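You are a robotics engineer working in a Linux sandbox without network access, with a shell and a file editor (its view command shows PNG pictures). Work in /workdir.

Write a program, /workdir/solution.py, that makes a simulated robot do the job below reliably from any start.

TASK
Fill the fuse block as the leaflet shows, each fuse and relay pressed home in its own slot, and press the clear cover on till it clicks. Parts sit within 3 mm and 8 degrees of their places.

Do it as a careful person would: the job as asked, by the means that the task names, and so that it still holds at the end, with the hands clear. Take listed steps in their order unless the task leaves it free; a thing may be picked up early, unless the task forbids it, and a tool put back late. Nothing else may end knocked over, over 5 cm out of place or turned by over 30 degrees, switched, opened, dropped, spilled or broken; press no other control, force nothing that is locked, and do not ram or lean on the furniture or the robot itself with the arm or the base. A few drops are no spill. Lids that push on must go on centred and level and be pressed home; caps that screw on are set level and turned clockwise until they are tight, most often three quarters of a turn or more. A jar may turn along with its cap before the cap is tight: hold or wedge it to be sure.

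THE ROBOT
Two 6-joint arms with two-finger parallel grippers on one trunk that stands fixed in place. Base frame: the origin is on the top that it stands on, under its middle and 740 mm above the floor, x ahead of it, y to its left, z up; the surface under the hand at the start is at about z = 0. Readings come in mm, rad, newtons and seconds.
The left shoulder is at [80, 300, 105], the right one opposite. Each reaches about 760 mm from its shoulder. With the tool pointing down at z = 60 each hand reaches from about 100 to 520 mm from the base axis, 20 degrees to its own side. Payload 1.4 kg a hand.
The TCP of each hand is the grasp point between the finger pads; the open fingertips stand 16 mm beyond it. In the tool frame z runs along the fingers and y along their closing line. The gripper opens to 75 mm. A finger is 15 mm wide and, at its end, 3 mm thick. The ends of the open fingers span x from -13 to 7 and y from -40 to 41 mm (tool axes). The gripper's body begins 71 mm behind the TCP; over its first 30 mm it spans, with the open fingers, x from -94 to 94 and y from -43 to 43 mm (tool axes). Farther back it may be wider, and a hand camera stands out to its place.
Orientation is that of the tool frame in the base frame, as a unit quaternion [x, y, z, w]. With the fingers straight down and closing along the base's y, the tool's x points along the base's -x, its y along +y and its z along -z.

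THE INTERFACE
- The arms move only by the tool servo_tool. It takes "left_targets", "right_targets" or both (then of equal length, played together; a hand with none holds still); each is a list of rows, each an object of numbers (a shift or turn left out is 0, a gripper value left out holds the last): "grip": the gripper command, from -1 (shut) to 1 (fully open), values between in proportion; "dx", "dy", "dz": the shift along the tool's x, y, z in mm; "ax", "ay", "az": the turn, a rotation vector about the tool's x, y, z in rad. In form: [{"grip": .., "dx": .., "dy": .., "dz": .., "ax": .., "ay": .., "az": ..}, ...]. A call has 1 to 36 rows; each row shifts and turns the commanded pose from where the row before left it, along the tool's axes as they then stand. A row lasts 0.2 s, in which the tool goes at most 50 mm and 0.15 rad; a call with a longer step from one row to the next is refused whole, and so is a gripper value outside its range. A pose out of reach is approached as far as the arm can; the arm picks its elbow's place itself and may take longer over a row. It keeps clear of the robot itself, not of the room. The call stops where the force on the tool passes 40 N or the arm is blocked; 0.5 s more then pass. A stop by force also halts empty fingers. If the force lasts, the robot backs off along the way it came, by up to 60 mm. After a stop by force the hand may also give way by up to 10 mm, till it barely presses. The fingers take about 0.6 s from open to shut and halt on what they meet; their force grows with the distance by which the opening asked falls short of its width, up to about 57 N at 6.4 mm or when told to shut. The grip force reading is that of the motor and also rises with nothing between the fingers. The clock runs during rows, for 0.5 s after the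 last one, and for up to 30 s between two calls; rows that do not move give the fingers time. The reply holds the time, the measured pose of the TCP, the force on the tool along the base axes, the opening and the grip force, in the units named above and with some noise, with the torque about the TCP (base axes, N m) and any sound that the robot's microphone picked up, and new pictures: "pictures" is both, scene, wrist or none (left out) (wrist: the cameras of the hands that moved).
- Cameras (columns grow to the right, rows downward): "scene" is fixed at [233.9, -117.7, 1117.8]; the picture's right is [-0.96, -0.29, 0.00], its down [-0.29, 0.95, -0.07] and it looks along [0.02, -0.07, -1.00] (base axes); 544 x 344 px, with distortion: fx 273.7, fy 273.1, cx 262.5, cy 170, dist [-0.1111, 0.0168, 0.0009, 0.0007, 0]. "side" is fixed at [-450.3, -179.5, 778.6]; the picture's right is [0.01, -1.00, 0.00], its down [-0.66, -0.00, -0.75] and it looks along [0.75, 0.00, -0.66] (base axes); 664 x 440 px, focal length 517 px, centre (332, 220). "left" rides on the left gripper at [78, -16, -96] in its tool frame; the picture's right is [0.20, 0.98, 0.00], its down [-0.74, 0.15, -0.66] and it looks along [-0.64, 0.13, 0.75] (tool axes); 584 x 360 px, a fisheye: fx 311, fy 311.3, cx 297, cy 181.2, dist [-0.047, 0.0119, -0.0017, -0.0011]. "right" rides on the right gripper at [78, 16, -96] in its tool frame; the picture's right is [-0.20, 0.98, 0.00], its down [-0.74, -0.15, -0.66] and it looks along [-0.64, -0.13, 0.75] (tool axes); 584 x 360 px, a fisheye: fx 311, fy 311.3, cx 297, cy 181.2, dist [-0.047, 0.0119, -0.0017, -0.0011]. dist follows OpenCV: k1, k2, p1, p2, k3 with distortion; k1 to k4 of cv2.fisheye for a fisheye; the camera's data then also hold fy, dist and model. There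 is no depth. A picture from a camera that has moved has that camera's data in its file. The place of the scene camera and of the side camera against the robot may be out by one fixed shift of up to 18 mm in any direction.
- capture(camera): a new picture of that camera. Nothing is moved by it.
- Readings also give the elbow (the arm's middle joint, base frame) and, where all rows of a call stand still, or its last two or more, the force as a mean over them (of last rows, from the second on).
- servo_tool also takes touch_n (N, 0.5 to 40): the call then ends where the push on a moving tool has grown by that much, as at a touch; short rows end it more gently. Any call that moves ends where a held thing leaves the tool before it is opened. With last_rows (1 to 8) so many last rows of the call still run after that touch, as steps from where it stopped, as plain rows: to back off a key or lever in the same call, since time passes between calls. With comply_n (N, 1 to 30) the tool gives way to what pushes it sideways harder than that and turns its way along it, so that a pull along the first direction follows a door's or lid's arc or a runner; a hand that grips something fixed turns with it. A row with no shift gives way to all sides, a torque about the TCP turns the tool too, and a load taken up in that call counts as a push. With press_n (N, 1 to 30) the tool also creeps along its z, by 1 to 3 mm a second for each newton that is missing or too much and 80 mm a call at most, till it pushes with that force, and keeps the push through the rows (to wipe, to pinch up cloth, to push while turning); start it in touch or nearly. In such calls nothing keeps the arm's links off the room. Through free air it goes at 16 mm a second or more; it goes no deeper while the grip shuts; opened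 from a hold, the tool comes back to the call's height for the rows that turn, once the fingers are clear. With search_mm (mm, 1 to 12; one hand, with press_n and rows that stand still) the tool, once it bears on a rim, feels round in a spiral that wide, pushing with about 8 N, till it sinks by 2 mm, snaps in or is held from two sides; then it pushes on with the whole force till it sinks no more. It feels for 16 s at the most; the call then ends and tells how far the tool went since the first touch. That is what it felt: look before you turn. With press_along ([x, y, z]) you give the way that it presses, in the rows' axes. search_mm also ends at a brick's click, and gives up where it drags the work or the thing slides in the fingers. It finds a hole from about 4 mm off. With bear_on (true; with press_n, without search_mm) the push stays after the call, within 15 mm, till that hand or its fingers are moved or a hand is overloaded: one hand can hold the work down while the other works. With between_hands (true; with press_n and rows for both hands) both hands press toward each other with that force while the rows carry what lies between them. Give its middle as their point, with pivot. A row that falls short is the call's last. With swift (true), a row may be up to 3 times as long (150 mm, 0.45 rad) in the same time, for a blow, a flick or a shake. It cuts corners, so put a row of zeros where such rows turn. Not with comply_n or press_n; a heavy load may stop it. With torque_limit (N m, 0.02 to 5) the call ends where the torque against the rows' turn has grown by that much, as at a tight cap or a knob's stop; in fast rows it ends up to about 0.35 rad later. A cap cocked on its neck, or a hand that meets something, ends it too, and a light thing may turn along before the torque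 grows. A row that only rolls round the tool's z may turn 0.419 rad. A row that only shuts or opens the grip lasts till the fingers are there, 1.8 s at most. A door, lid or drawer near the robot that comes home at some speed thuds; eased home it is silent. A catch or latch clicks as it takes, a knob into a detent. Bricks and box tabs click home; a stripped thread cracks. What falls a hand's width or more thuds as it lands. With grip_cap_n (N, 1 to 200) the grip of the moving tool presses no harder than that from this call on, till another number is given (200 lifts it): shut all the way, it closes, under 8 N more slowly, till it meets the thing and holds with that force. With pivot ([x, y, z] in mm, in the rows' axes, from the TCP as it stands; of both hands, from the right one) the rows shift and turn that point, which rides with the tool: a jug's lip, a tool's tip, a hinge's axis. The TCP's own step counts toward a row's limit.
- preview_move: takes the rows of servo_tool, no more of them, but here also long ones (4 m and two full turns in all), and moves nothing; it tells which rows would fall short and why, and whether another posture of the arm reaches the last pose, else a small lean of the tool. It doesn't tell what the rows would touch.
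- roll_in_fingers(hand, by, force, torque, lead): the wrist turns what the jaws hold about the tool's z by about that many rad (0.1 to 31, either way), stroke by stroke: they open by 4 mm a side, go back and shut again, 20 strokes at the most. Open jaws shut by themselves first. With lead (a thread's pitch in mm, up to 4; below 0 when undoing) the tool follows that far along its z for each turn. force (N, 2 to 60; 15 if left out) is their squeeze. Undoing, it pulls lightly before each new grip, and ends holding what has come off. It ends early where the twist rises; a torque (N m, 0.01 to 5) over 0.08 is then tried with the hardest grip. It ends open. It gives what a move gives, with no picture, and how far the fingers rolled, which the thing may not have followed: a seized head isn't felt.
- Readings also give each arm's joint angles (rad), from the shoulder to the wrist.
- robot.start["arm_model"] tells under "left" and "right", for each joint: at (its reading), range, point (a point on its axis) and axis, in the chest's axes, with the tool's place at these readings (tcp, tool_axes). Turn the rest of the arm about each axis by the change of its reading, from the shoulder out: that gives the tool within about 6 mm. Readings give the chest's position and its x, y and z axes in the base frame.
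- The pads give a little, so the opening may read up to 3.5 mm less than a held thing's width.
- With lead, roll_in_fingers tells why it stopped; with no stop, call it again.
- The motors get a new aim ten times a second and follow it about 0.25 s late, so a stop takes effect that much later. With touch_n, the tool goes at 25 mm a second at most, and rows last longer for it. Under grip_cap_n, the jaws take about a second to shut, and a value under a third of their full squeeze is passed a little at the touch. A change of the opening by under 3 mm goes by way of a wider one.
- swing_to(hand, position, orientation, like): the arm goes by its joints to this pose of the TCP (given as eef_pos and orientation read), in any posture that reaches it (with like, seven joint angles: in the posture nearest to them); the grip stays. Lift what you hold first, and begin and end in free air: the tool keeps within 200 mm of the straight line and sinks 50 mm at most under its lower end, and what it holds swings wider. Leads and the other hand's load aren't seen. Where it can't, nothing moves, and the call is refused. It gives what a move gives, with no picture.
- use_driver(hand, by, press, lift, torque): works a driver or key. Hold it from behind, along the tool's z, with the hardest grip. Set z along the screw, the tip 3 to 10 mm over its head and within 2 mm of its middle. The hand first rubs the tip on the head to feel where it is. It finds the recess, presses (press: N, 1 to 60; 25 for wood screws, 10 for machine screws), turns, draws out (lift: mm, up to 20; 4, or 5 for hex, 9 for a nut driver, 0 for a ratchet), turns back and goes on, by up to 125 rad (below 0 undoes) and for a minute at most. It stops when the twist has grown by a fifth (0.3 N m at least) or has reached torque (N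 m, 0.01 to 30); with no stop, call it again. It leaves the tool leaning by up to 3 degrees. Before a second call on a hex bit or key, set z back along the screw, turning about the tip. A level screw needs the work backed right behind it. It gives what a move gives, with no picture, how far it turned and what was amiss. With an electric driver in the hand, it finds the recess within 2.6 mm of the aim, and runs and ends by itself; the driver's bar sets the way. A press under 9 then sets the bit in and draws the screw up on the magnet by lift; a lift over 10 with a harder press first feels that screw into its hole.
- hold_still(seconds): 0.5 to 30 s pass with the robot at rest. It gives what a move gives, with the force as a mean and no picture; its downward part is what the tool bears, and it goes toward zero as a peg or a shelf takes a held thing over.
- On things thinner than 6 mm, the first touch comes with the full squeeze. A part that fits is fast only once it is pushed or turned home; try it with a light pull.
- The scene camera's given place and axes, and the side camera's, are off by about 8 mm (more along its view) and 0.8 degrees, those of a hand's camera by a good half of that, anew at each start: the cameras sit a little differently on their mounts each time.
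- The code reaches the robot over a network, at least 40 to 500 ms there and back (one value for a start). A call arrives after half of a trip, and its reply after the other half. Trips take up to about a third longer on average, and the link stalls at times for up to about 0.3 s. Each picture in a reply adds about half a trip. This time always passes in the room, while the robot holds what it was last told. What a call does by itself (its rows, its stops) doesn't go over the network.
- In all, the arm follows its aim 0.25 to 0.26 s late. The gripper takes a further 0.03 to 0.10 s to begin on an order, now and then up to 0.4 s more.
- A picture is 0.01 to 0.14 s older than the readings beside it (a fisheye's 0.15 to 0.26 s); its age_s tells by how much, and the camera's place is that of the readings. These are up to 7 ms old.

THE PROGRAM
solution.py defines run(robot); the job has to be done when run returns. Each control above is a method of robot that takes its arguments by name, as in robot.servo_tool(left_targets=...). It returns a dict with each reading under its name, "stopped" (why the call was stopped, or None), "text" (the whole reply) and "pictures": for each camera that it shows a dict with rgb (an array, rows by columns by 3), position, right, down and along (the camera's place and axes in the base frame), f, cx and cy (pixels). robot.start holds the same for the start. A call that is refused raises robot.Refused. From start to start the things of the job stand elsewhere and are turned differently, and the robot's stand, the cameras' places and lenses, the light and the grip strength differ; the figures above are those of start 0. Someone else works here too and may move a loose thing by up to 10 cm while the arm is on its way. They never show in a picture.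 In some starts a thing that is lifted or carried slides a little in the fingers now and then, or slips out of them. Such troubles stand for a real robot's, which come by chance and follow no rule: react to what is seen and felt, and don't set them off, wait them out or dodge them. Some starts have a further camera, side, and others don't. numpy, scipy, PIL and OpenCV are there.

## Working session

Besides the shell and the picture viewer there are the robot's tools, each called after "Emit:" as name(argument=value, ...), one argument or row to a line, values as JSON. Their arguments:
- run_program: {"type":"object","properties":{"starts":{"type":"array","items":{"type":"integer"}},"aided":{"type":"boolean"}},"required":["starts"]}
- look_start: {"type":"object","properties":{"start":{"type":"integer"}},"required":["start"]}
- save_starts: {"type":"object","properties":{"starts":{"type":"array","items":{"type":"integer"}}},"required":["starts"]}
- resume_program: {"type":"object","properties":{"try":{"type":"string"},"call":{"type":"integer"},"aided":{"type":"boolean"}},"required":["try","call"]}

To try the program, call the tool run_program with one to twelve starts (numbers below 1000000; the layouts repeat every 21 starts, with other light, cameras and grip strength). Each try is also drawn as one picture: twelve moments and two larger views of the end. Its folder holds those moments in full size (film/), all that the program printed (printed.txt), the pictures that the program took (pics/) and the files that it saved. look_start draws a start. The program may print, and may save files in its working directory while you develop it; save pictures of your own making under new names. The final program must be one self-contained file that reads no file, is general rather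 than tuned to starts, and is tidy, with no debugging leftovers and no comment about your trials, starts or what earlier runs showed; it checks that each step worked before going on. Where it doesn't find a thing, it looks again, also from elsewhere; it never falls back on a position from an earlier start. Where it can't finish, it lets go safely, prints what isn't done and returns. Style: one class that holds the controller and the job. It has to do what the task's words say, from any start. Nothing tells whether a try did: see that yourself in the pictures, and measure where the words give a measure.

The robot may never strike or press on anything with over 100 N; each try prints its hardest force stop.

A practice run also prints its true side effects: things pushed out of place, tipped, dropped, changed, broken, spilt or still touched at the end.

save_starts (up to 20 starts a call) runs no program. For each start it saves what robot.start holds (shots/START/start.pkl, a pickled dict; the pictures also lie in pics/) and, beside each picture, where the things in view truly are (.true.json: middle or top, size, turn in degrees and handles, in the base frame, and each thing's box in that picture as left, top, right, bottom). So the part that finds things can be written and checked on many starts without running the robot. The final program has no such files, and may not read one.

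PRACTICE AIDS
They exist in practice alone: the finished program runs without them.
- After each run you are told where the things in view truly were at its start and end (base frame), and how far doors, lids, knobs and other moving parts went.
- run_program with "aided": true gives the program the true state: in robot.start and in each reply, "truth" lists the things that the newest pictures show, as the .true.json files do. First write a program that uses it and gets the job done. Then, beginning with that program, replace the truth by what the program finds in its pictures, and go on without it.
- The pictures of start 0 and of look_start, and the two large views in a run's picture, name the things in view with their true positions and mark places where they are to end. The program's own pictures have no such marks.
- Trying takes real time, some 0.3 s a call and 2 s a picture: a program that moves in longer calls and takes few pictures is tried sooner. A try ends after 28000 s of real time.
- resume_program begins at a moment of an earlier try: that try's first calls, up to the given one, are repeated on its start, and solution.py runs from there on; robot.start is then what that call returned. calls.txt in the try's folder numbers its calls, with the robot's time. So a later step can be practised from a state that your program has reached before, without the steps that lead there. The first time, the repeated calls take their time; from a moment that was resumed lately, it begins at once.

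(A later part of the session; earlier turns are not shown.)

```bash
cd /workdir && ls && cat build.sh && wc -l src/* && cat solution.py
```

```text
__pycache__
build.sh
cam.py
dev.py
dev3.py
devutil.py
e1.py
e2.py
exp.py
job.py
last.sh
pics
runs
shots
solution.py
src
start0
sum.sh
tmp
cd /workdir; cat src/[a-z]_*.py > job.py
   343 src/a_head.py
   291 src/b_motion.py
   240 src/c_calib.py
    36 src/d_scene.py
   126 src/e_fit.py
   171 src/f_find.py
   237 src/f_parts.py
   184 src/g_plan.py
   197 src/h_hand.py
   161 src/y_job.py
  1986 total
import sys; sys.path.insert(0,'/workdir')
from dev3 import whole as run
```

```bash
cd /workdir && cat src/a_head.py src/b_motion.py
```

```text
"""Fills the fuse block as its leaflet shows and presses the clear cover on.

Lengths are in mm and angles in rad; a pose is a 4 x 4 matrix in the base frame.
"""
import re
from itertools import product
from types import SimpleNamespace as Record

import cv2
import numpy as np
from scipy.optimize import least_squares
from scipy.spatial.transform import Rotation

DEG = np.pi / 180
X, Y, Z = np.eye(3)

# The arms: joint ranges and link lengths.
LOWER = np.array([-2.5, -1.535, 0.035, -1.535, -1.535, -2.059])
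UPPER = np.array([2.5, 2.059, 3.054, 1.535, 1.535, 2.059])
LINKS = np.array([[0, 0, 0], [20, 0, 0], [0, 0, 264], [-60, 0, 245], [0, 0, 74], [0, 0, 0]], float)
AXES = (2, 1, 1, 1, 0, 2)
WRIST_TO_TCP = np.array([44, 0, 166.3])
BACKLASH = 0.13 * DEG
SIDEWAYS = np.array([1.2, 0, 0, 0, 1.2, 1.2]) * DEG
STIFFNESS = np.array([80e3, 80e3, 80e3, 10e3, 10e3, 10e3])  # N mm per rad
USUAL_LAG = np.array([-0.4, -0.15, 0.35, -0.2, -0.3, -0.4]) * DEG

# The gripper, in the tool frame.
FULL_OPENING = 75.0
TIP = np.array([1.0, 0, 16])
FINGER_PROFILE = (  # z, x of the back edge, thickness; the front edge is straight
    (16, -4, 3), (10, -8, 4), (4, -13, 5), (-6, -22, 7), (-16, -32, 11), (-26, -43, 15), (-36, -54, 19),
    (-48, -75, 23), (-56, -98, 25), (-70, -98, 25))
FINGER_FRONT, FINGER_WIDTH = 6.5, 15

# The block, in a frame on the middle of its face: x along the rows, y toward the relays.
FACE_Z, LEDGE_Z, PLATE_Z = 44.0, 32.0, 10.0
FACE_SIZE, BODY_SIZE, PLATE_SIZE = (189, 118), (198, 128), (260, 148)
BENCH_LOW, BENCH_HIGH = np.array([-650, -370]), np.array([650, 400])  # a wall stands at its far edge
SEARCH_SIZE, BENCH_SIZE, CELL = (1080, 560), (1260, 720), 3
LEAFLET_SIZE, LEAN = (420, 297), 27 * DEG
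PLAN = (  # the leaflet's steps in order: kind, colour and place of each part
    ("small", "red", -70, -41), ("small", "blue", -35, -41), ("small", "yellow", 0, -41),
    ("small", "blue", 35, -41), ("small", "red", 70, -41),
    ("maxi", "green", -58, -10), ("maxi", "orange", 0, -10), ("maxi", "green", 58, -10),
    ("relay", "white", -58, 35), ("relay", "grey", 0, 35), ("relay", "grey", 58, 35))
SOCKETS = {  # printed pad, and its slots as x, y, width, depth
    "small": ((23.4, 9.6), ((-4.67, 0, 5.8, 1.4), (4.67, 0, 5.8, 1.4))),
    "maxi": ((33.2, 13.3), ((-8.2, 0, 8.5, 1.4), (8.2, 0, 8.5, 1.4))),
    "relay": ((32, 32), ((0, 8.5, 6.7, 1.4), (0, -8.35, 1.4, 6.7), (-8.4, 0, 1.4, 6.7), (8.4, 0, 1.4, 6.7)))}
MAP_SCALE, MAP_SIZE = 3, (220, 150)
MAT = np.array([81.0, 115, 93])

# The parts, in a frame under the middle of the body: x along the width, z toward the top.
# The cover's handle counts as its body.
BODIES = {"small": (19.1, 5.1, 12.4), "maxi": (29.2, 8.9, 21.6), "relay": (28, 28, 27), "cover": (60, 14, 18)}
BLADE_LENGTHS = {"small": 6.6, "maxi": 12.7, "relay": 11, "cover": 12}
LID = (197, 127, 48)
STRIPE = np.linspace((-9, -10.5, 27), (9, -10.5, 27), 10)
PRESSES = (12, 20, 28, 36)
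LATCH_SOUNDS = {"snap": True, "click": True, "pop": False}
MOST_TRIES = 12
PECKS = ((0, 0), (0, 2.2), (0, -2.2), (0, 0), (0, 4.4), (0, -4.4))
HOLDERS = ((200, 92, 18), (200, 56, 18))
HUES = {"red": 2, "orange": 23, "yellow": 46, "green": 136, "blue": 219}


def turn(vector):
    """The rotation matrix of a rotation vector."""
    return cv2.Rodrigues(np.asarray(vector, float))[0]


def turn_vector(matrix):
    return Rotation.from_matrix(matrix[:3, :3]).as_rotvec()


def pose(place=(0, 0, 0), axes=None):
    result = np.eye(4)
    result[:3, 3] = place
    if axes is not None:
        result[:3, :3] = axes
    return result


def nudge(values):
    """The pose of a shift and a rotation vector."""
    return pose(values[:3], turn(values[3:6]))


def difference(a, b):
    """Shift and rotation vector that lead from pose a to pose b, in the axes of a."""
    step = inverse(a) @ b
    return np.r_[step[:3, 3], turn_vector(step)]


def inverse(frame):
    return pose(-frame[:3, 3] @ frame[:3, :3], frame[:3, :3].T)


def apply(frame, points):
    return np.asarray(points, float) @ frame[:3, :3].T + frame[:3, 3]


def shifted(frame, shift):
    return pose(frame[:3, 3] + shift, frame[:3, :3])


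def turned(frame, axes, middle):
    """A frame turned in its own axes about one of its points."""
    return frame @ pose(middle - axes @ middle, axes)


def unit(vector):
    return vector / np.maximum(np.linalg.norm(vector, axis=-1, keepdims=True), 1e-9)


def heading(vector):
    return np.arctan2(vector[1], vector[0])


def raising(up):
    """The least rotation that makes a direction point up."""
    return turn(unit(np.cross(up, Z)) * np.arccos(np.clip(unit(up)[2], -1, 1)))


def levelled(axes):
    """The nearest axes with which a box lies flat on a face."""
    up = axes[:, np.abs(axes[2]).argmax()]
    return raising(up * np.sign(up[2])) @ axes


def downward(yaw, pitch=0.0, roll=0.0):
    """Tool axes with the fingers down, the camera looking along yaw and the tips pitched that way."""
    return turn(Z * yaw) @ turn(-Y * pitch) @ turn(X * roll) @ np.diag([-1.0, 1, -1])


def chain(stand, joints):
    """The frames of the six joints and of the tool."""
    frames, place, axes = [], stand[:3, 3], stand[:3, :3]
    for link, axis, angle in zip(LINKS, AXES, joints):
        place = place + axes @ link
        axes = axes @ turn(np.eye(3)[axis] * angle)
        frames.append(pose(place, axes))
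    return frames + [pose(place + axes @ WRIST_TO_TCP, axes)]


def sag(joints):
    """How far the joints give under the arm's own weight."""
    upper, fore, hand = np.cumsum(joints[1:4])
    wrist = np.sin(hand) * (0.83 + 0.52 * np.cos(joints[4]))
    elbow = wrist + 4.4 * np.sin(fore) - 1.4 * np.cos(fore)
    shoulder = elbow + 7.8 * np.sin(upper)
    return DEG * np.array([0, 0.05 * shoulder, 0.1 * elbow, 0.35 * wrist, 0.31 * np.sin(joints[4]) * np.cos(hand), 0])


def solve_joints(stand, tool):
    """The joint angles that put the tool at a pose, or None where it is too far."""
    tool = inverse(stand) @ tool
    wrist = apply(tool, -WRIST_TO_TCP)
    swing = heading(wrist)
    local = turn(-Z * swing) @ tool[:3, :3]
    pitch = np.arctan2(local[0, 2], local[2, 2]) % (2 * np.pi)
    out = np.hypot(wrist[0], wrist[1]) - LINKS[1, 0] - LINKS[4, 2] * np.sin(pitch)
    up = wrist[2] - LINKS[4, 2] * np.cos(pitch)
    upper, fore = LINKS[2, 2], np.linalg.norm(LINKS[3])
    cosine = (out ** 2 + up ** 2 - upper ** 2 - fore ** 2) / (2 * upper * fore)
    if abs(cosine) > 1:
        return None
    bend = np.arccos(cosine)
    shoulder = np.arctan2(out, up) - np.arctan2(fore * np.sin(bend), upper + fore * cosine)
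    elbow = bend + np.arctan2(-LINKS[3, 0], LINKS[3, 2])
    return np.array([swing, shoulder, elbow, pitch - shoulder - elbow,
                     -np.arcsin(np.clip(local[1, 2], -1, 1)), np.arctan2(local[1, 0], local[1, 1])])


def slopes(function, values, step=1e-4):
    """The Jacobian of a function, by differences."""
    here = function(values)
    return np.stack([(function(values + step * e) - here) / step for e in np.eye(len(values))], -1)


def project(view, points, camera=None):
    """The pixels at which a view shows points."""
    camera = view.pose if camera is None else camera
    local = (np.asarray(points, float) - camera[:3, 3]) @ camera[:3, :3]
    x, y, z, k = local[..., 0], local[..., 1], local[..., 2], view.dist
    if view.fisheye:
        radius = np.hypot(x, y) + 1e-9
        angle = np.minimum(np.arctan2(radius, z), 1.5)
        square = angle * angle
        scale = angle * (1 + square * (k[0] + square * (k[1] + square * (k[2] + square * k[3])))) / radius
        a, b = x * scale, y * scale
    else:
        a, b = x / np.maximum(z, 1), y / np.maximum(z, 1)
        square = np.minimum(a * a + b * b, 2.5)
        scale = 1 + square * (k[0] + square * (k[1] + square * k[4]))
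        a, b = (a * scale + 2 * k[2] * a * b + k[3] * (square + 2 * a * a),
                b * scale + 2 * k[3] * a * b + k[2] * (square + 2 * b * b))
    return np.stack([a, b], -1) * view.focal + view.centre


def rays(view, pixels):
    """The directions in which a view sees pixels."""
    flat = (np.asarray(pixels, float) - view.centre) / view.focal
    bent = np.linalg.norm(flat, axis=-1) + 1e-9
    true, k = bent, view.dist
    for _ in range(10):
        square = true * true
        true = bent / (1 + square * (k[0] + square * (k[1] + square * (k[2] + square * k[3]) * view.fisheye)))
    angle = true if view.fisheye else np.arctan(true)
    local = np.concatenate([flat * (np.sin(angle) / bent)[..., None], np.cos(angle)[..., None]], -1)
    return local @ view.pose[:3, :3].T


def sample(image, pixels, outside=0.0):
    """An image's values at fractional pixels."""
    flat = np.asarray(pixels, np.float32).reshape(-1, 2)
    spots = np.resize(flat, (len(flat) // 256 + 1, 256, 2))
    values = cv2.remap(image, spots, None, cv2.INTER_LINEAR, borderValue=(outside,) * 4)
    return values.reshape((-1,) + image.shape[2:])[:len(flat)].reshape(np.shape(pixels)[:-1] + image.shape[2:])


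def grid(size, scale):
    """The points of a level raster around the origin; rows run along y and columns along x."""
    x, y = ((np.arange(round(s * scale)) + 0.5) / scale - s / 2 for s in size)
    return np.stack(np.broadcast_arrays(x[None], y[:, None], 0.0), -1)


def best_match(image, template):
    """Score and fractional offset from the image's middle at which a template fits best."""
    scores = np.nan_to_num(cv2.matchTemplate(image, template, cv2.TM_CCOEFF_NORMED))
    _, score, _, (column, row) = cv2.minMaxLoc(scores)
    offset = np.array([column, row]) - (np.array(scores.shape[::-1]) - 1) / 2
    for axis, (line, at) in enumerate(((scores[row], column), (scores[:, column], row))):
        if not 0 < at < len(line) - 1:
            return 0.0, offset
        offset[axis] += (line[at - 1] - line[at + 1]) / min(2 * (line[at - 1] - 2 * line[at] + line[at + 1]), -1e-9)
    return score, offset


def corners(low, high):
    return np.array(list(product(*zip(low, high))), float)


def box(size, foot=(0, 0, 0)):
    """The two corners of a box that stands on a point."""
    return np.array([(-0.5, -0.5, 0), (0.5, 0.5, 1)]) * size + foot


def solid(frame, low, high):
    """An obstacle: the box between two corners in a frame."""
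    low, high = np.array(low, float), np.array(high, float)
    return inverse(frame @ pose((low + high) / 2)), (high - low) / 2


def distance_to_solids(points, solids):
    result = np.full(len(points), np.inf)
    for to_box, half in solids:
        beyond = np.abs(apply(to_box, points)) - half
        result = np.minimum(result, np.linalg.norm(np.maximum(beyond, 0), axis=1) + np.minimum(beyond.max(1), 0))
    return result


def distance_to_rod(points, start, end):
    along = np.clip((points - start) @ (end - start) / ((end - start) @ (end - start)), 0, 1)
    return np.linalg.norm(points - start - along[:, None] * (end - start), axis=1)


def make_shape(boxes, spacing=1.5):
    """A thing made of boxes, the first being its body, with points along their edges."""
    boxes, edges = np.array(boxes, float), []
    for index, (low, high) in enumerate(boxes):
        for along, first, second in product(range(3), (0, 1), (0, 1)):
            length = high[along] - low[along] - 2.4
            for place in np.linspace(1.2, 1.2 + length, 2 + int(length / spacing)) if length > 0 else ():
                a, b = (along + 1) % 3, (along + 2) % 3
                point = low + np.eye(3)[along] * place
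                point[a], point[b] = boxes[index, first, a], boxes[index, second, b]
                edges.append((point, np.eye(3)[along], np.eye(3)[a] * (2 * first - 1), np.eye(3)[b] * (2 * second - 1),
                              np.full(3, index)))
    points, ways, first, second, index = np.array(edges).transpose(1, 0, 2)
    keep = (index[:, 0] == 0) | (points[:, 2] != 0)
    return Record(boxes=boxes, points=points[keep], ways=ways[keep], faces=np.stack([first, second], 1)[keep],
                  on_body=index[keep, 0] == 0, middle=boxes[0].mean(0), size=np.ptp(boxes[0], axis=0),
                  corners=np.vstack([corners(*box) for box in boxes]))


def part_shape(kind):
    if kind == "cover":
        return make_shape([box(BODIES[kind]), box(LID, (0, 0, -LID[2]))])
    length = BLADE_LENGTHS[kind]
    return make_shape([box(BODIES[kind])] + [box((wide - 0.6, deep - 0.6, length), (x, y, -length))
                                             for x, y, wide, deep in SOCKETS[kind][1]])


def hidden_by(boxes, points, eye):
    """Which points lie behind one of the boxes, seen from the eye."""
    way = eye - points
    way = np.where(np.abs(way) < 1e-6, 1e-6, way)[:, None]
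    low, high = (boxes[:, 0] + 0.05 - points[:, None]) / way, (boxes[:, 1] - 0.05 - points[:, None]) / way
    return (np.maximum(np.minimum(low, high).max(-1), 0) < np.minimum(np.maximum(low, high).min(-1), 1)).any(-1)


def ramp(values, low, high):
    return np.clip((values - low) / (high - low), 0, 1)


def slant(frame):
    """How far a tool's fingers are from pointing straight down."""
    return np.arccos(np.clip(-frame[2, 2], -1, 1))


def box_orientations(step=10 * DEG):
    """Axes in which a box can lie, evenly spread: first those flat on a face, then all others."""
    flat = [turn(Z * yaw) @ turn(axis * np.pi / 2) for axis in (0 * X, X, Y) for yaw in np.arange(0, np.pi, step / 2)]
    spread = Rotation.random(round(8 * np.pi ** 2 / step ** 3), random_state=0)
    return np.vstack([flat, spread[np.abs(spread.as_quat()).argmax(1) == 3].as_matrix()]), len(flat)


def finger_edges():
    """Points along the edges of one finger, with its pad at y = 0."""
    z, back, thickness = np.array(FINGER_PROFILE[::-1], float).T
    levels = np.r_[np.arange(16, -14, -3), np.arange(-14, -48, -4), -48, -50, -52, -54, -56, -70]
    backs, thick = np.minimum(np.interp(levels, z, back), -FINGER_WIDTH / 2), np.interp(levels, z, thickness)
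    points = [np.c_[backs, share * thick, levels] for share in (0, 0.5, 1)]
    points += [np.c_[np.full(len(levels), FINGER_FRONT), share * thick, levels] for share in (0, 1)]
    return np.vstack(points + [TIP, TIP + thick[0] * Y])


FINGER = finger_edges()
FINGER_END = FINGER[FINGER[:, 2] > 3] * (1, 0, 1)
ORIENTATIONS, FLAT_COUNT = box_orientations()
SHAPES = {kind: part_shape(kind) for kind in BODIES}
BARE_BODIES = {kind: make_shape([box(size)]) for kind, size in BODIES.items()}
RIM = np.vstack([np.linspace((-0.3, 0.5, 0), (0.3, 0.5, 0), 4) @ turn(Z * quarter * np.pi / 2) for quarter in range(4)])
FLIPS = [np.eye(3), turn(X * np.pi)]
CUBE_TURNS = FLIPS + [turn(sign * axis * np.pi / 2) for axis in (X, Y) for sign in (1, -1)]


class Setback(Exception):
    """A step did not work."""


class FuseBlockJob:
    """The controller of both arms, and the job that they do."""

    def __init__(self, robot):
        self.robot = robot
        self.reply = robot.start
        self.random = np.random.default_rng(0)
        self.arms = [self.make_arm(name, sign) for name, sign in (("right", 1), ("left", -1))]
< truncated lines 352-358 >
    # ---- The arms' state ----

    def make_arm(self, name, sign):
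        model = self.reply["arm_model"][name]
        base = np.array([*np.round(model["point"][0][:2], -1), round(self.reply["chest position"][2])])
        arm = Record(name=name, sign=sign, base=base, stand=pose(base), offsets=np.zeros(6), mount_error=np.zeros(6),
                     stand_error=np.zeros(5), lag=USUAL_LAG.copy(), opening=FULL_OPENING, load=np.zeros((0, 3)),
                     sightings=[], calibrated=False, adrift=False, parked=np.array([-sign * 1.95, -0.4, 1.7, 1.3, 0, 0]))
        arm.command, arm.joints = self.read_joints(arm), self.read_joints(arm)
        arm.mount = inverse(self.nominal(arm, arm.command)) @ self.make_view(self.reply["pictures"][name]).pose
        return arm

    def read_joints(self, arm):
        """The joint readings, with both arms counted alike and sharpened by the finer reading of the TCP."""
        read = self.reply[arm.name + "_joint angles"]
        joints = np.array([arm.sign * read[0], read[1], read[3], read[4],
                           arm.sign * (read[5] - np.pi / 2), arm.sign * read[6]])
        lever = slopes(lambda values: self.nominal(arm, values)[:3, 3], joints)
        missing = self.reply[arm.name + "_eef_pos"] - self.nominal(arm, joints)[:3, 3]
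        return joints + lever.T @ np.linalg.solve(lever @ lever.T + 1e4 * np.eye(3), missing)

    def take_reply(self, arm, reply, path=()):
        """Notes where the joints are now; the first one trails its motor on the side that it came from."""
        self.reply = reply
        for sound in re.findall(r"\w+", " ".join(re.findall(r"heard:(.*)", reply["text"]))):
            self.latched = LATCH_SOUNDS.get(sound, self.latched)
        read, swing = self.read_joints(arm), arm.joints[0]
        for angle in [joints[0] for joints in path if abs(joints[0] - read[0]) > 0.015] + [read[0]]:
            swing = np.clip(swing, angle - BACKLASH, angle + BACKLASH)
        arm.joints = np.r_[swing, read[1:]]

    @staticmethod
    def nominal(arm, joints):
        """The pose of the tool as the robot itself reckons it."""
        return chain(pose(arm.base), joints)[-1]

    @staticmethod
    def frames(arm, joints):
        return chain(arm.stand, joints + arm.offsets + sag(joints))

    def tool(self, arm, joints=None):
        """The true pose of the tool."""
        return self.frames(arm, arm.joints if joints is None else joints)[-1]

    def camera(self, arm, joints=None):
        return self.tool(arm, joints) @ arm.mount @ nudge(arm.mount_error)

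    @staticmethod
    def joints_for(arm, tool, spare=0.04):
        """The joint readings at which the tool truly has a pose, or None if it is out of reach."""
        joints = solve_joints(arm.stand, tool)
        if joints is None:
            return None
        joints = joints - arm.offsets
        joints = joints - sag(joints)
        inside = (joints > LOWER + spare).all() and (joints < UPPER - spare).all() and joints[2] > 0.33 + 8 * min(spare, 0.04)
        return joints if inside else None

    def posture(self, arm, tool):
        joints = self.joints_for(arm, tool, 0.0)
        if joints is None:
            raise Setback("a pose is out of reach")
        return joints

    def width(self, arm):
        return self.reply[arm.name + "_width"]

    # ---- Keeping clear ----

    @staticmethod
    def hand_points(arm, opening):
        """Points on the outside of the gripper and its camera, in the tool frame."""
        finger = FINGER + opening / 2 * Y
        body = [(x, y, z) for x in np.linspace(-92, 8, 5) for y in np.linspace(-43, 43, 7) for z in (-68, -95)]
        stalk = np.linspace((-10, 0, -105), arm.mount[:3, 3], 5)
        housing = apply(arm.mount, corners((-13, -13, -22), (13, 13, 3)))
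        return np.vstack([finger, finger * (1, -1, 1), body, stalk, housing])

    @staticmethod
    def link_balls(frames):
        """Balls that hold the arm's links, from the elbow to the gripper's motor: middles and radii."""
        forearm = apply(frames[2], np.linspace((-60, 0, 0), (-60, 0, 245), 6))
        wrist = np.vstack([frames[3][:3, 3], apply(frames[3], [(-45, 0, 74), (0, 0, 74)]),
                           apply(frames[5], [(0, 0, 30), (0, 0, 60)])])
        return np.vstack([forearm, wrist]), np.r_[np.full(6, 42), 42, 38, 38, 32, 32]

    def gaps(self, arm, joints, solids, hand):
        """How far each point of the arm stays from the solids and from the rest of the robot."""
        frames = self.frames(arm, joints)
        balls, radii = self.link_balls(frames)
        points = np.vstack([apply(frames[-1], hand), balls])
        radii = np.r_[np.zeros(len(hand)), radii]
        gaps = distance_to_solids(points, solids)
        gaps = np.minimum(gaps, distance_to_rod(points, 0 * Z, 1200 * Z) - 40)
        gaps = np.minimum(gaps, distance_to_rod(points, 0 * Z, 60 * Z) - 52)
        for other in self.arms:
            post = distance_to_rod(points, other.base * (1, 1, 0), other.base) - 48
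            if other is arm:
                post = np.minimum(post, distance_to_rod(points, frames[1][:3, 3], frames[2][:3, 3]) - 38)
                post[len(hand):len(hand) + 7] = np.inf
            else:
                theirs = self.frames(other, other.command if arm is self.busy else other.parked)
                spine = [frame[:3, 3] for frame in theirs[1:4]] + [apply(theirs[-1], (0, 0, -50))]
                for start, end, radius in zip(spine, spine[1:], (50, 80, 115)):
                    post = np.minimum(post, distance_to_rod(points, start, end) - radius)
            gaps = np.minimum(gaps, post)
        return gaps - radii

    def room(self, arm, joints, solids, hand):
        return self.gaps(arm, joints, solids, hand).min()

    def furniture(self):
        """The solids that the arm passes over on its way, taken tall enough for any part on them."""
        solids = [solid(pose(), (-2000, -2000, -100), (2000, 2000, 40 if self.cover else 60))]
        solids.append(solid(self.block, (-100, -65, -FACE_Z), (100, 65, 30)))
        if self.cover and not self.cover.carried:
            solids.append(solid(self.cover.frame, (-105, -70, -LID[2]), (105, 70, 20)))
        return solids + self.backdrop()

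    def backdrop(self):
        """The solids of the leaflet and of the wall behind it."""
        board = self.leaflet @ pose(axes=turn(-X * LEAN))
        return [solid(board, (-220, -2, -10), (220, 175, 305)),
                solid(self.block, (-2000, BENCH_HIGH[1], -100), (2000, 900, 2000))]

    # ---- Moving ----

    def send(self, arm, path, still=0, **options):
        """Plays joint readings as rows of the tool, in as many calls as it takes; False if it was stopped."""
        frames = [self.nominal(arm, joints) for joints in [arm.command] + list(path)]
        rows = [dict(zip(("dx", "dy", "dz", "ax", "ay", "az"), map(float, difference(a, b))))
                for a, b in zip(frames, frames[1:])] + [{"dx": 0.0} for _ in range(still)]
        rows[0]["grip"] = 2 * arm.opening / FULL_OPENING - 1
        pictures = options.pop("pictures", "none")
        for first in range(0, len(rows), 36):
            last = first + 36 >= len(rows)
            reply = self.robot.servo_tool(**{arm.name + "_targets": rows[first:first + 36]},
                                          pictures=pictures if last else "none", **options)
            self.take_reply(arm, reply, path[first:first + 36])
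            if reply["stopped"]:
                arm.command, arm.adrift = arm.joints, True
                return False
        if len(path):
            arm.command = path[-1]
        return True

    def in_steps(self, arm, start, goal, stride=30.0, twist=0.13):
        """The joint readings on the straight way between two postures, a row apart."""
        count = 1
        while True:
            path = np.linspace(start, goal, count + 1)
            frames = [self.nominal(arm, joints) for joints in path]
            steps = np.array([difference(a, b) for a, b in zip(frames, frames[1:])])
            excess = max(np.linalg.norm(steps[:, :3], axis=1).max() / stride,
                         np.linalg.norm(steps[:, 3:], axis=1).max() / twist)
            if excess <= 1:
                return list(path[1:])
            count = int(count * excess) + 1

    def way_out(self, arm, joints, solids, hand, margin):
        """Postures that lead away from all that is near, until the arm is a margin clear; None if it is hemmed in."""
        def crowding(values):
            return np.log(np.exp(-self.gaps(arm, values, solids, hand) / 6).sum(keepdims=True))

        stops = [joints]
        while self.room(arm, stops[-1], solids, hand) < margin:
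            if len(stops) > 20:
                return None
            step = -0.05 * unit(slopes(crowding, stops[-1], 0.01)[0] * (1, 1, 1, 1, 0.5, 0.5))
            stops.append(np.clip(stops[-1] + step, LOWER + 0.02, UPPER - 0.02))
        return stops

    def route(self, arm, goal, margin):
        """Postures that lead to the goal in free air, or None: straight, over a rise, or along random trees."""
        solids = self.furniture()
        hand = np.vstack([self.hand_points(arm, max(arm.opening, self.width(arm))), arm.load])
        first, last = (self.way_out(arm, joints, solids, hand, margin + 4) for joints in (arm.command, goal))
        if first is None or last is None:
            return None

        def free(start, end):
            between = self.random.permutation(np.linspace(start, end, 2 + int(np.abs(end - start).max() / 0.04)))
            return all(self.room(arm, joints, solids, hand) >= margin for joints in between)

        def raised(joints):
            return np.clip(joints + (0, -0.14, 0, 0.04, 0, 0), LOWER + 0.05, UPPER - 0.05)

        start, end = first.pop(), last.pop()
        for stops in ([start, end], [start, raised((start + end) / 2), end], [start, raised(start), raised(end), end]):
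            if all(free(a, b) for a, b in zip(stops, stops[1:])):
                return first + stops + last[::-1]
        trees = ([[start]], [[end]])
        for attempt in range(600):
            tree, other = trees[attempt % 2], trees[1 - attempt % 2]
            aim = self.random.uniform((-2.4, -1.0, 0.6, 0.2, -0.9, -1.9), (2.4, 0.8, 2.5, 1.5, 0.9, 1.9))
            branch = min(tree, key=lambda stops: np.linalg.norm((stops[-1] - aim)[:5]))
            new = branch[-1] + unit(aim - branch[-1]) * self.random.uniform(0.15, 0.7)
            if not (LOWER < new).all() or not (new < UPPER).all() or not free(branch[-1], new):
                continue
            tree.append(branch + [new])
            meeting = min(other, key=lambda stops: np.linalg.norm((stops[-1] - new)[:5]))
            if free(new, meeting[-1]):
                stops = (tree[-1] + meeting[::-1])[::1 - 2 * (attempt % 2)]
                first.append(stops.pop(0))
                while stops:
                    stops = stops[next((i for i in range(len(stops) - 1, 0, -1) if free(first[-1], stops[i])), 0):]
                    first.append(stops.pop(0))
                return first + last[::-1]
        return None

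    def restate_command(self, arm):
        """Sets the commanded pose anew, since a stop leaves it unknown by some millimetres."""
        tool = self.nominal(arm, arm.command)
        try:
            self.take_reply(arm, self.robot.swing_to(
                hand=arm.name, position=tool[:3, 3].tolist(), orientation=Rotation.from_matrix(tool[:3, :3]).as_quat().tolist(),
                like=[float(angle) for angle in self.reply[arm.name + "_joint angles"]]))
            arm.adrift = False
        except self.robot.Refused:
            pass

    def travel(self, arm, goal, **options):
        """Takes the arm through free air to a posture."""
        if arm.adrift:
            self.restate_command(arm)
        stops = self.route(arm, goal, 35) or self.route(arm, goal, 20) or self.route(arm, goal, 8)
        if stops is None:
            raise Setback("there is no clear way")
        path = [joints for a, b in zip(stops, stops[1:]) for joints in self.in_steps(arm, a, b)]
        if not self.send(arm, path, **options):
            raise Setback("the arm was stopped on its way")

    def glide(self, arm, goal, stride=15.0, lag=False, **options):
        """Takes the tool in a straight line to a pose, aiming off by its lag if asked; False if it was stopped."""
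        start = self.tool(arm, arm.command)
        step = difference(start, self.tool(arm, self.posture(arm, goal) + arm.lag) if lag else goal)
        count = int(max(np.linalg.norm(step[:3]) / stride, np.linalg.norm(step[3:]) / 0.1)) + 1
        return self.send(arm, [self.posture(arm, start @ nudge(step * (i + 1) / count)) for i in range(count)], **options)

    def move_by(self, arm, shift, stride=4.0, **options):
        """Shifts the commanded pose in a straight line; False if the arm was stopped."""
        return self.glide(arm, shifted(self.tool(arm, arm.command), shift), stride, **options)

    def rise(self, arm, height):
        """Takes the tool straight up, by as much of a height as is within reach."""
        tool = self.tool(arm, arm.command)
        for share in (1, 0.7, 0.4):
            if self.joints_for(arm, shifted(tool, share * height * Z), 0) is not None:
                self.move_by(arm, share * height * Z, 10)
                return

    def set_opening(self, arm, opening, **options):
        arm.opening = float(np.clip(opening, 0, FULL_OPENING))
        self.send(arm, [], still=2, **options)

    def close_on(self, arm, width):
        """Shuts a hand in stages, so that it does not flick a light thing."""
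        rows = [{"grip": 2 * max(opening, 0) / FULL_OPENING - 1} for opening in (width + 1.5, width - 2, 0)]
        arm.opening = 0.0
        self.take_reply(arm, self.robot.servo_tool(**{arm.name + "_targets": rows}))

    def settle(self, arm, goal, tolerance, tries=3):
        """Brings the tool to a pose by the same short way down, again and again, aiming off by what it missed."""
        target, near, above = (self.posture(arm, shifted(goal, height * Z)) for height in (0, 7, 14))
        for attempt in range(tries):
            path = self.in_steps(arm, arm.command, near + arm.lag, 15) if attempt else []
            path += self.in_steps(arm, (path or [arm.command])[-1], above + SIDEWAYS + arm.lag, 15)
            path += list(np.array([(above + SIDEWAYS + near) / 2, near, (near + target) / 2, target]) + arm.lag)
            if not self.send(arm, path, still=1):
                raise Setback("the arm was stopped on its way")
            miss = apply(self.tool(arm), TIP) - apply(goal, TIP)
            self.trace('miss', miss)
            if np.linalg.norm(miss * (1, 1, 0.5)) < tolerance * (1 + 0.3 * attempt):
                return
            arm.lag = np.clip(arm.lag + (0.8 if attempt == 0 else 0.5) * (target - arm.joints), -0.04, 0.04)
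```

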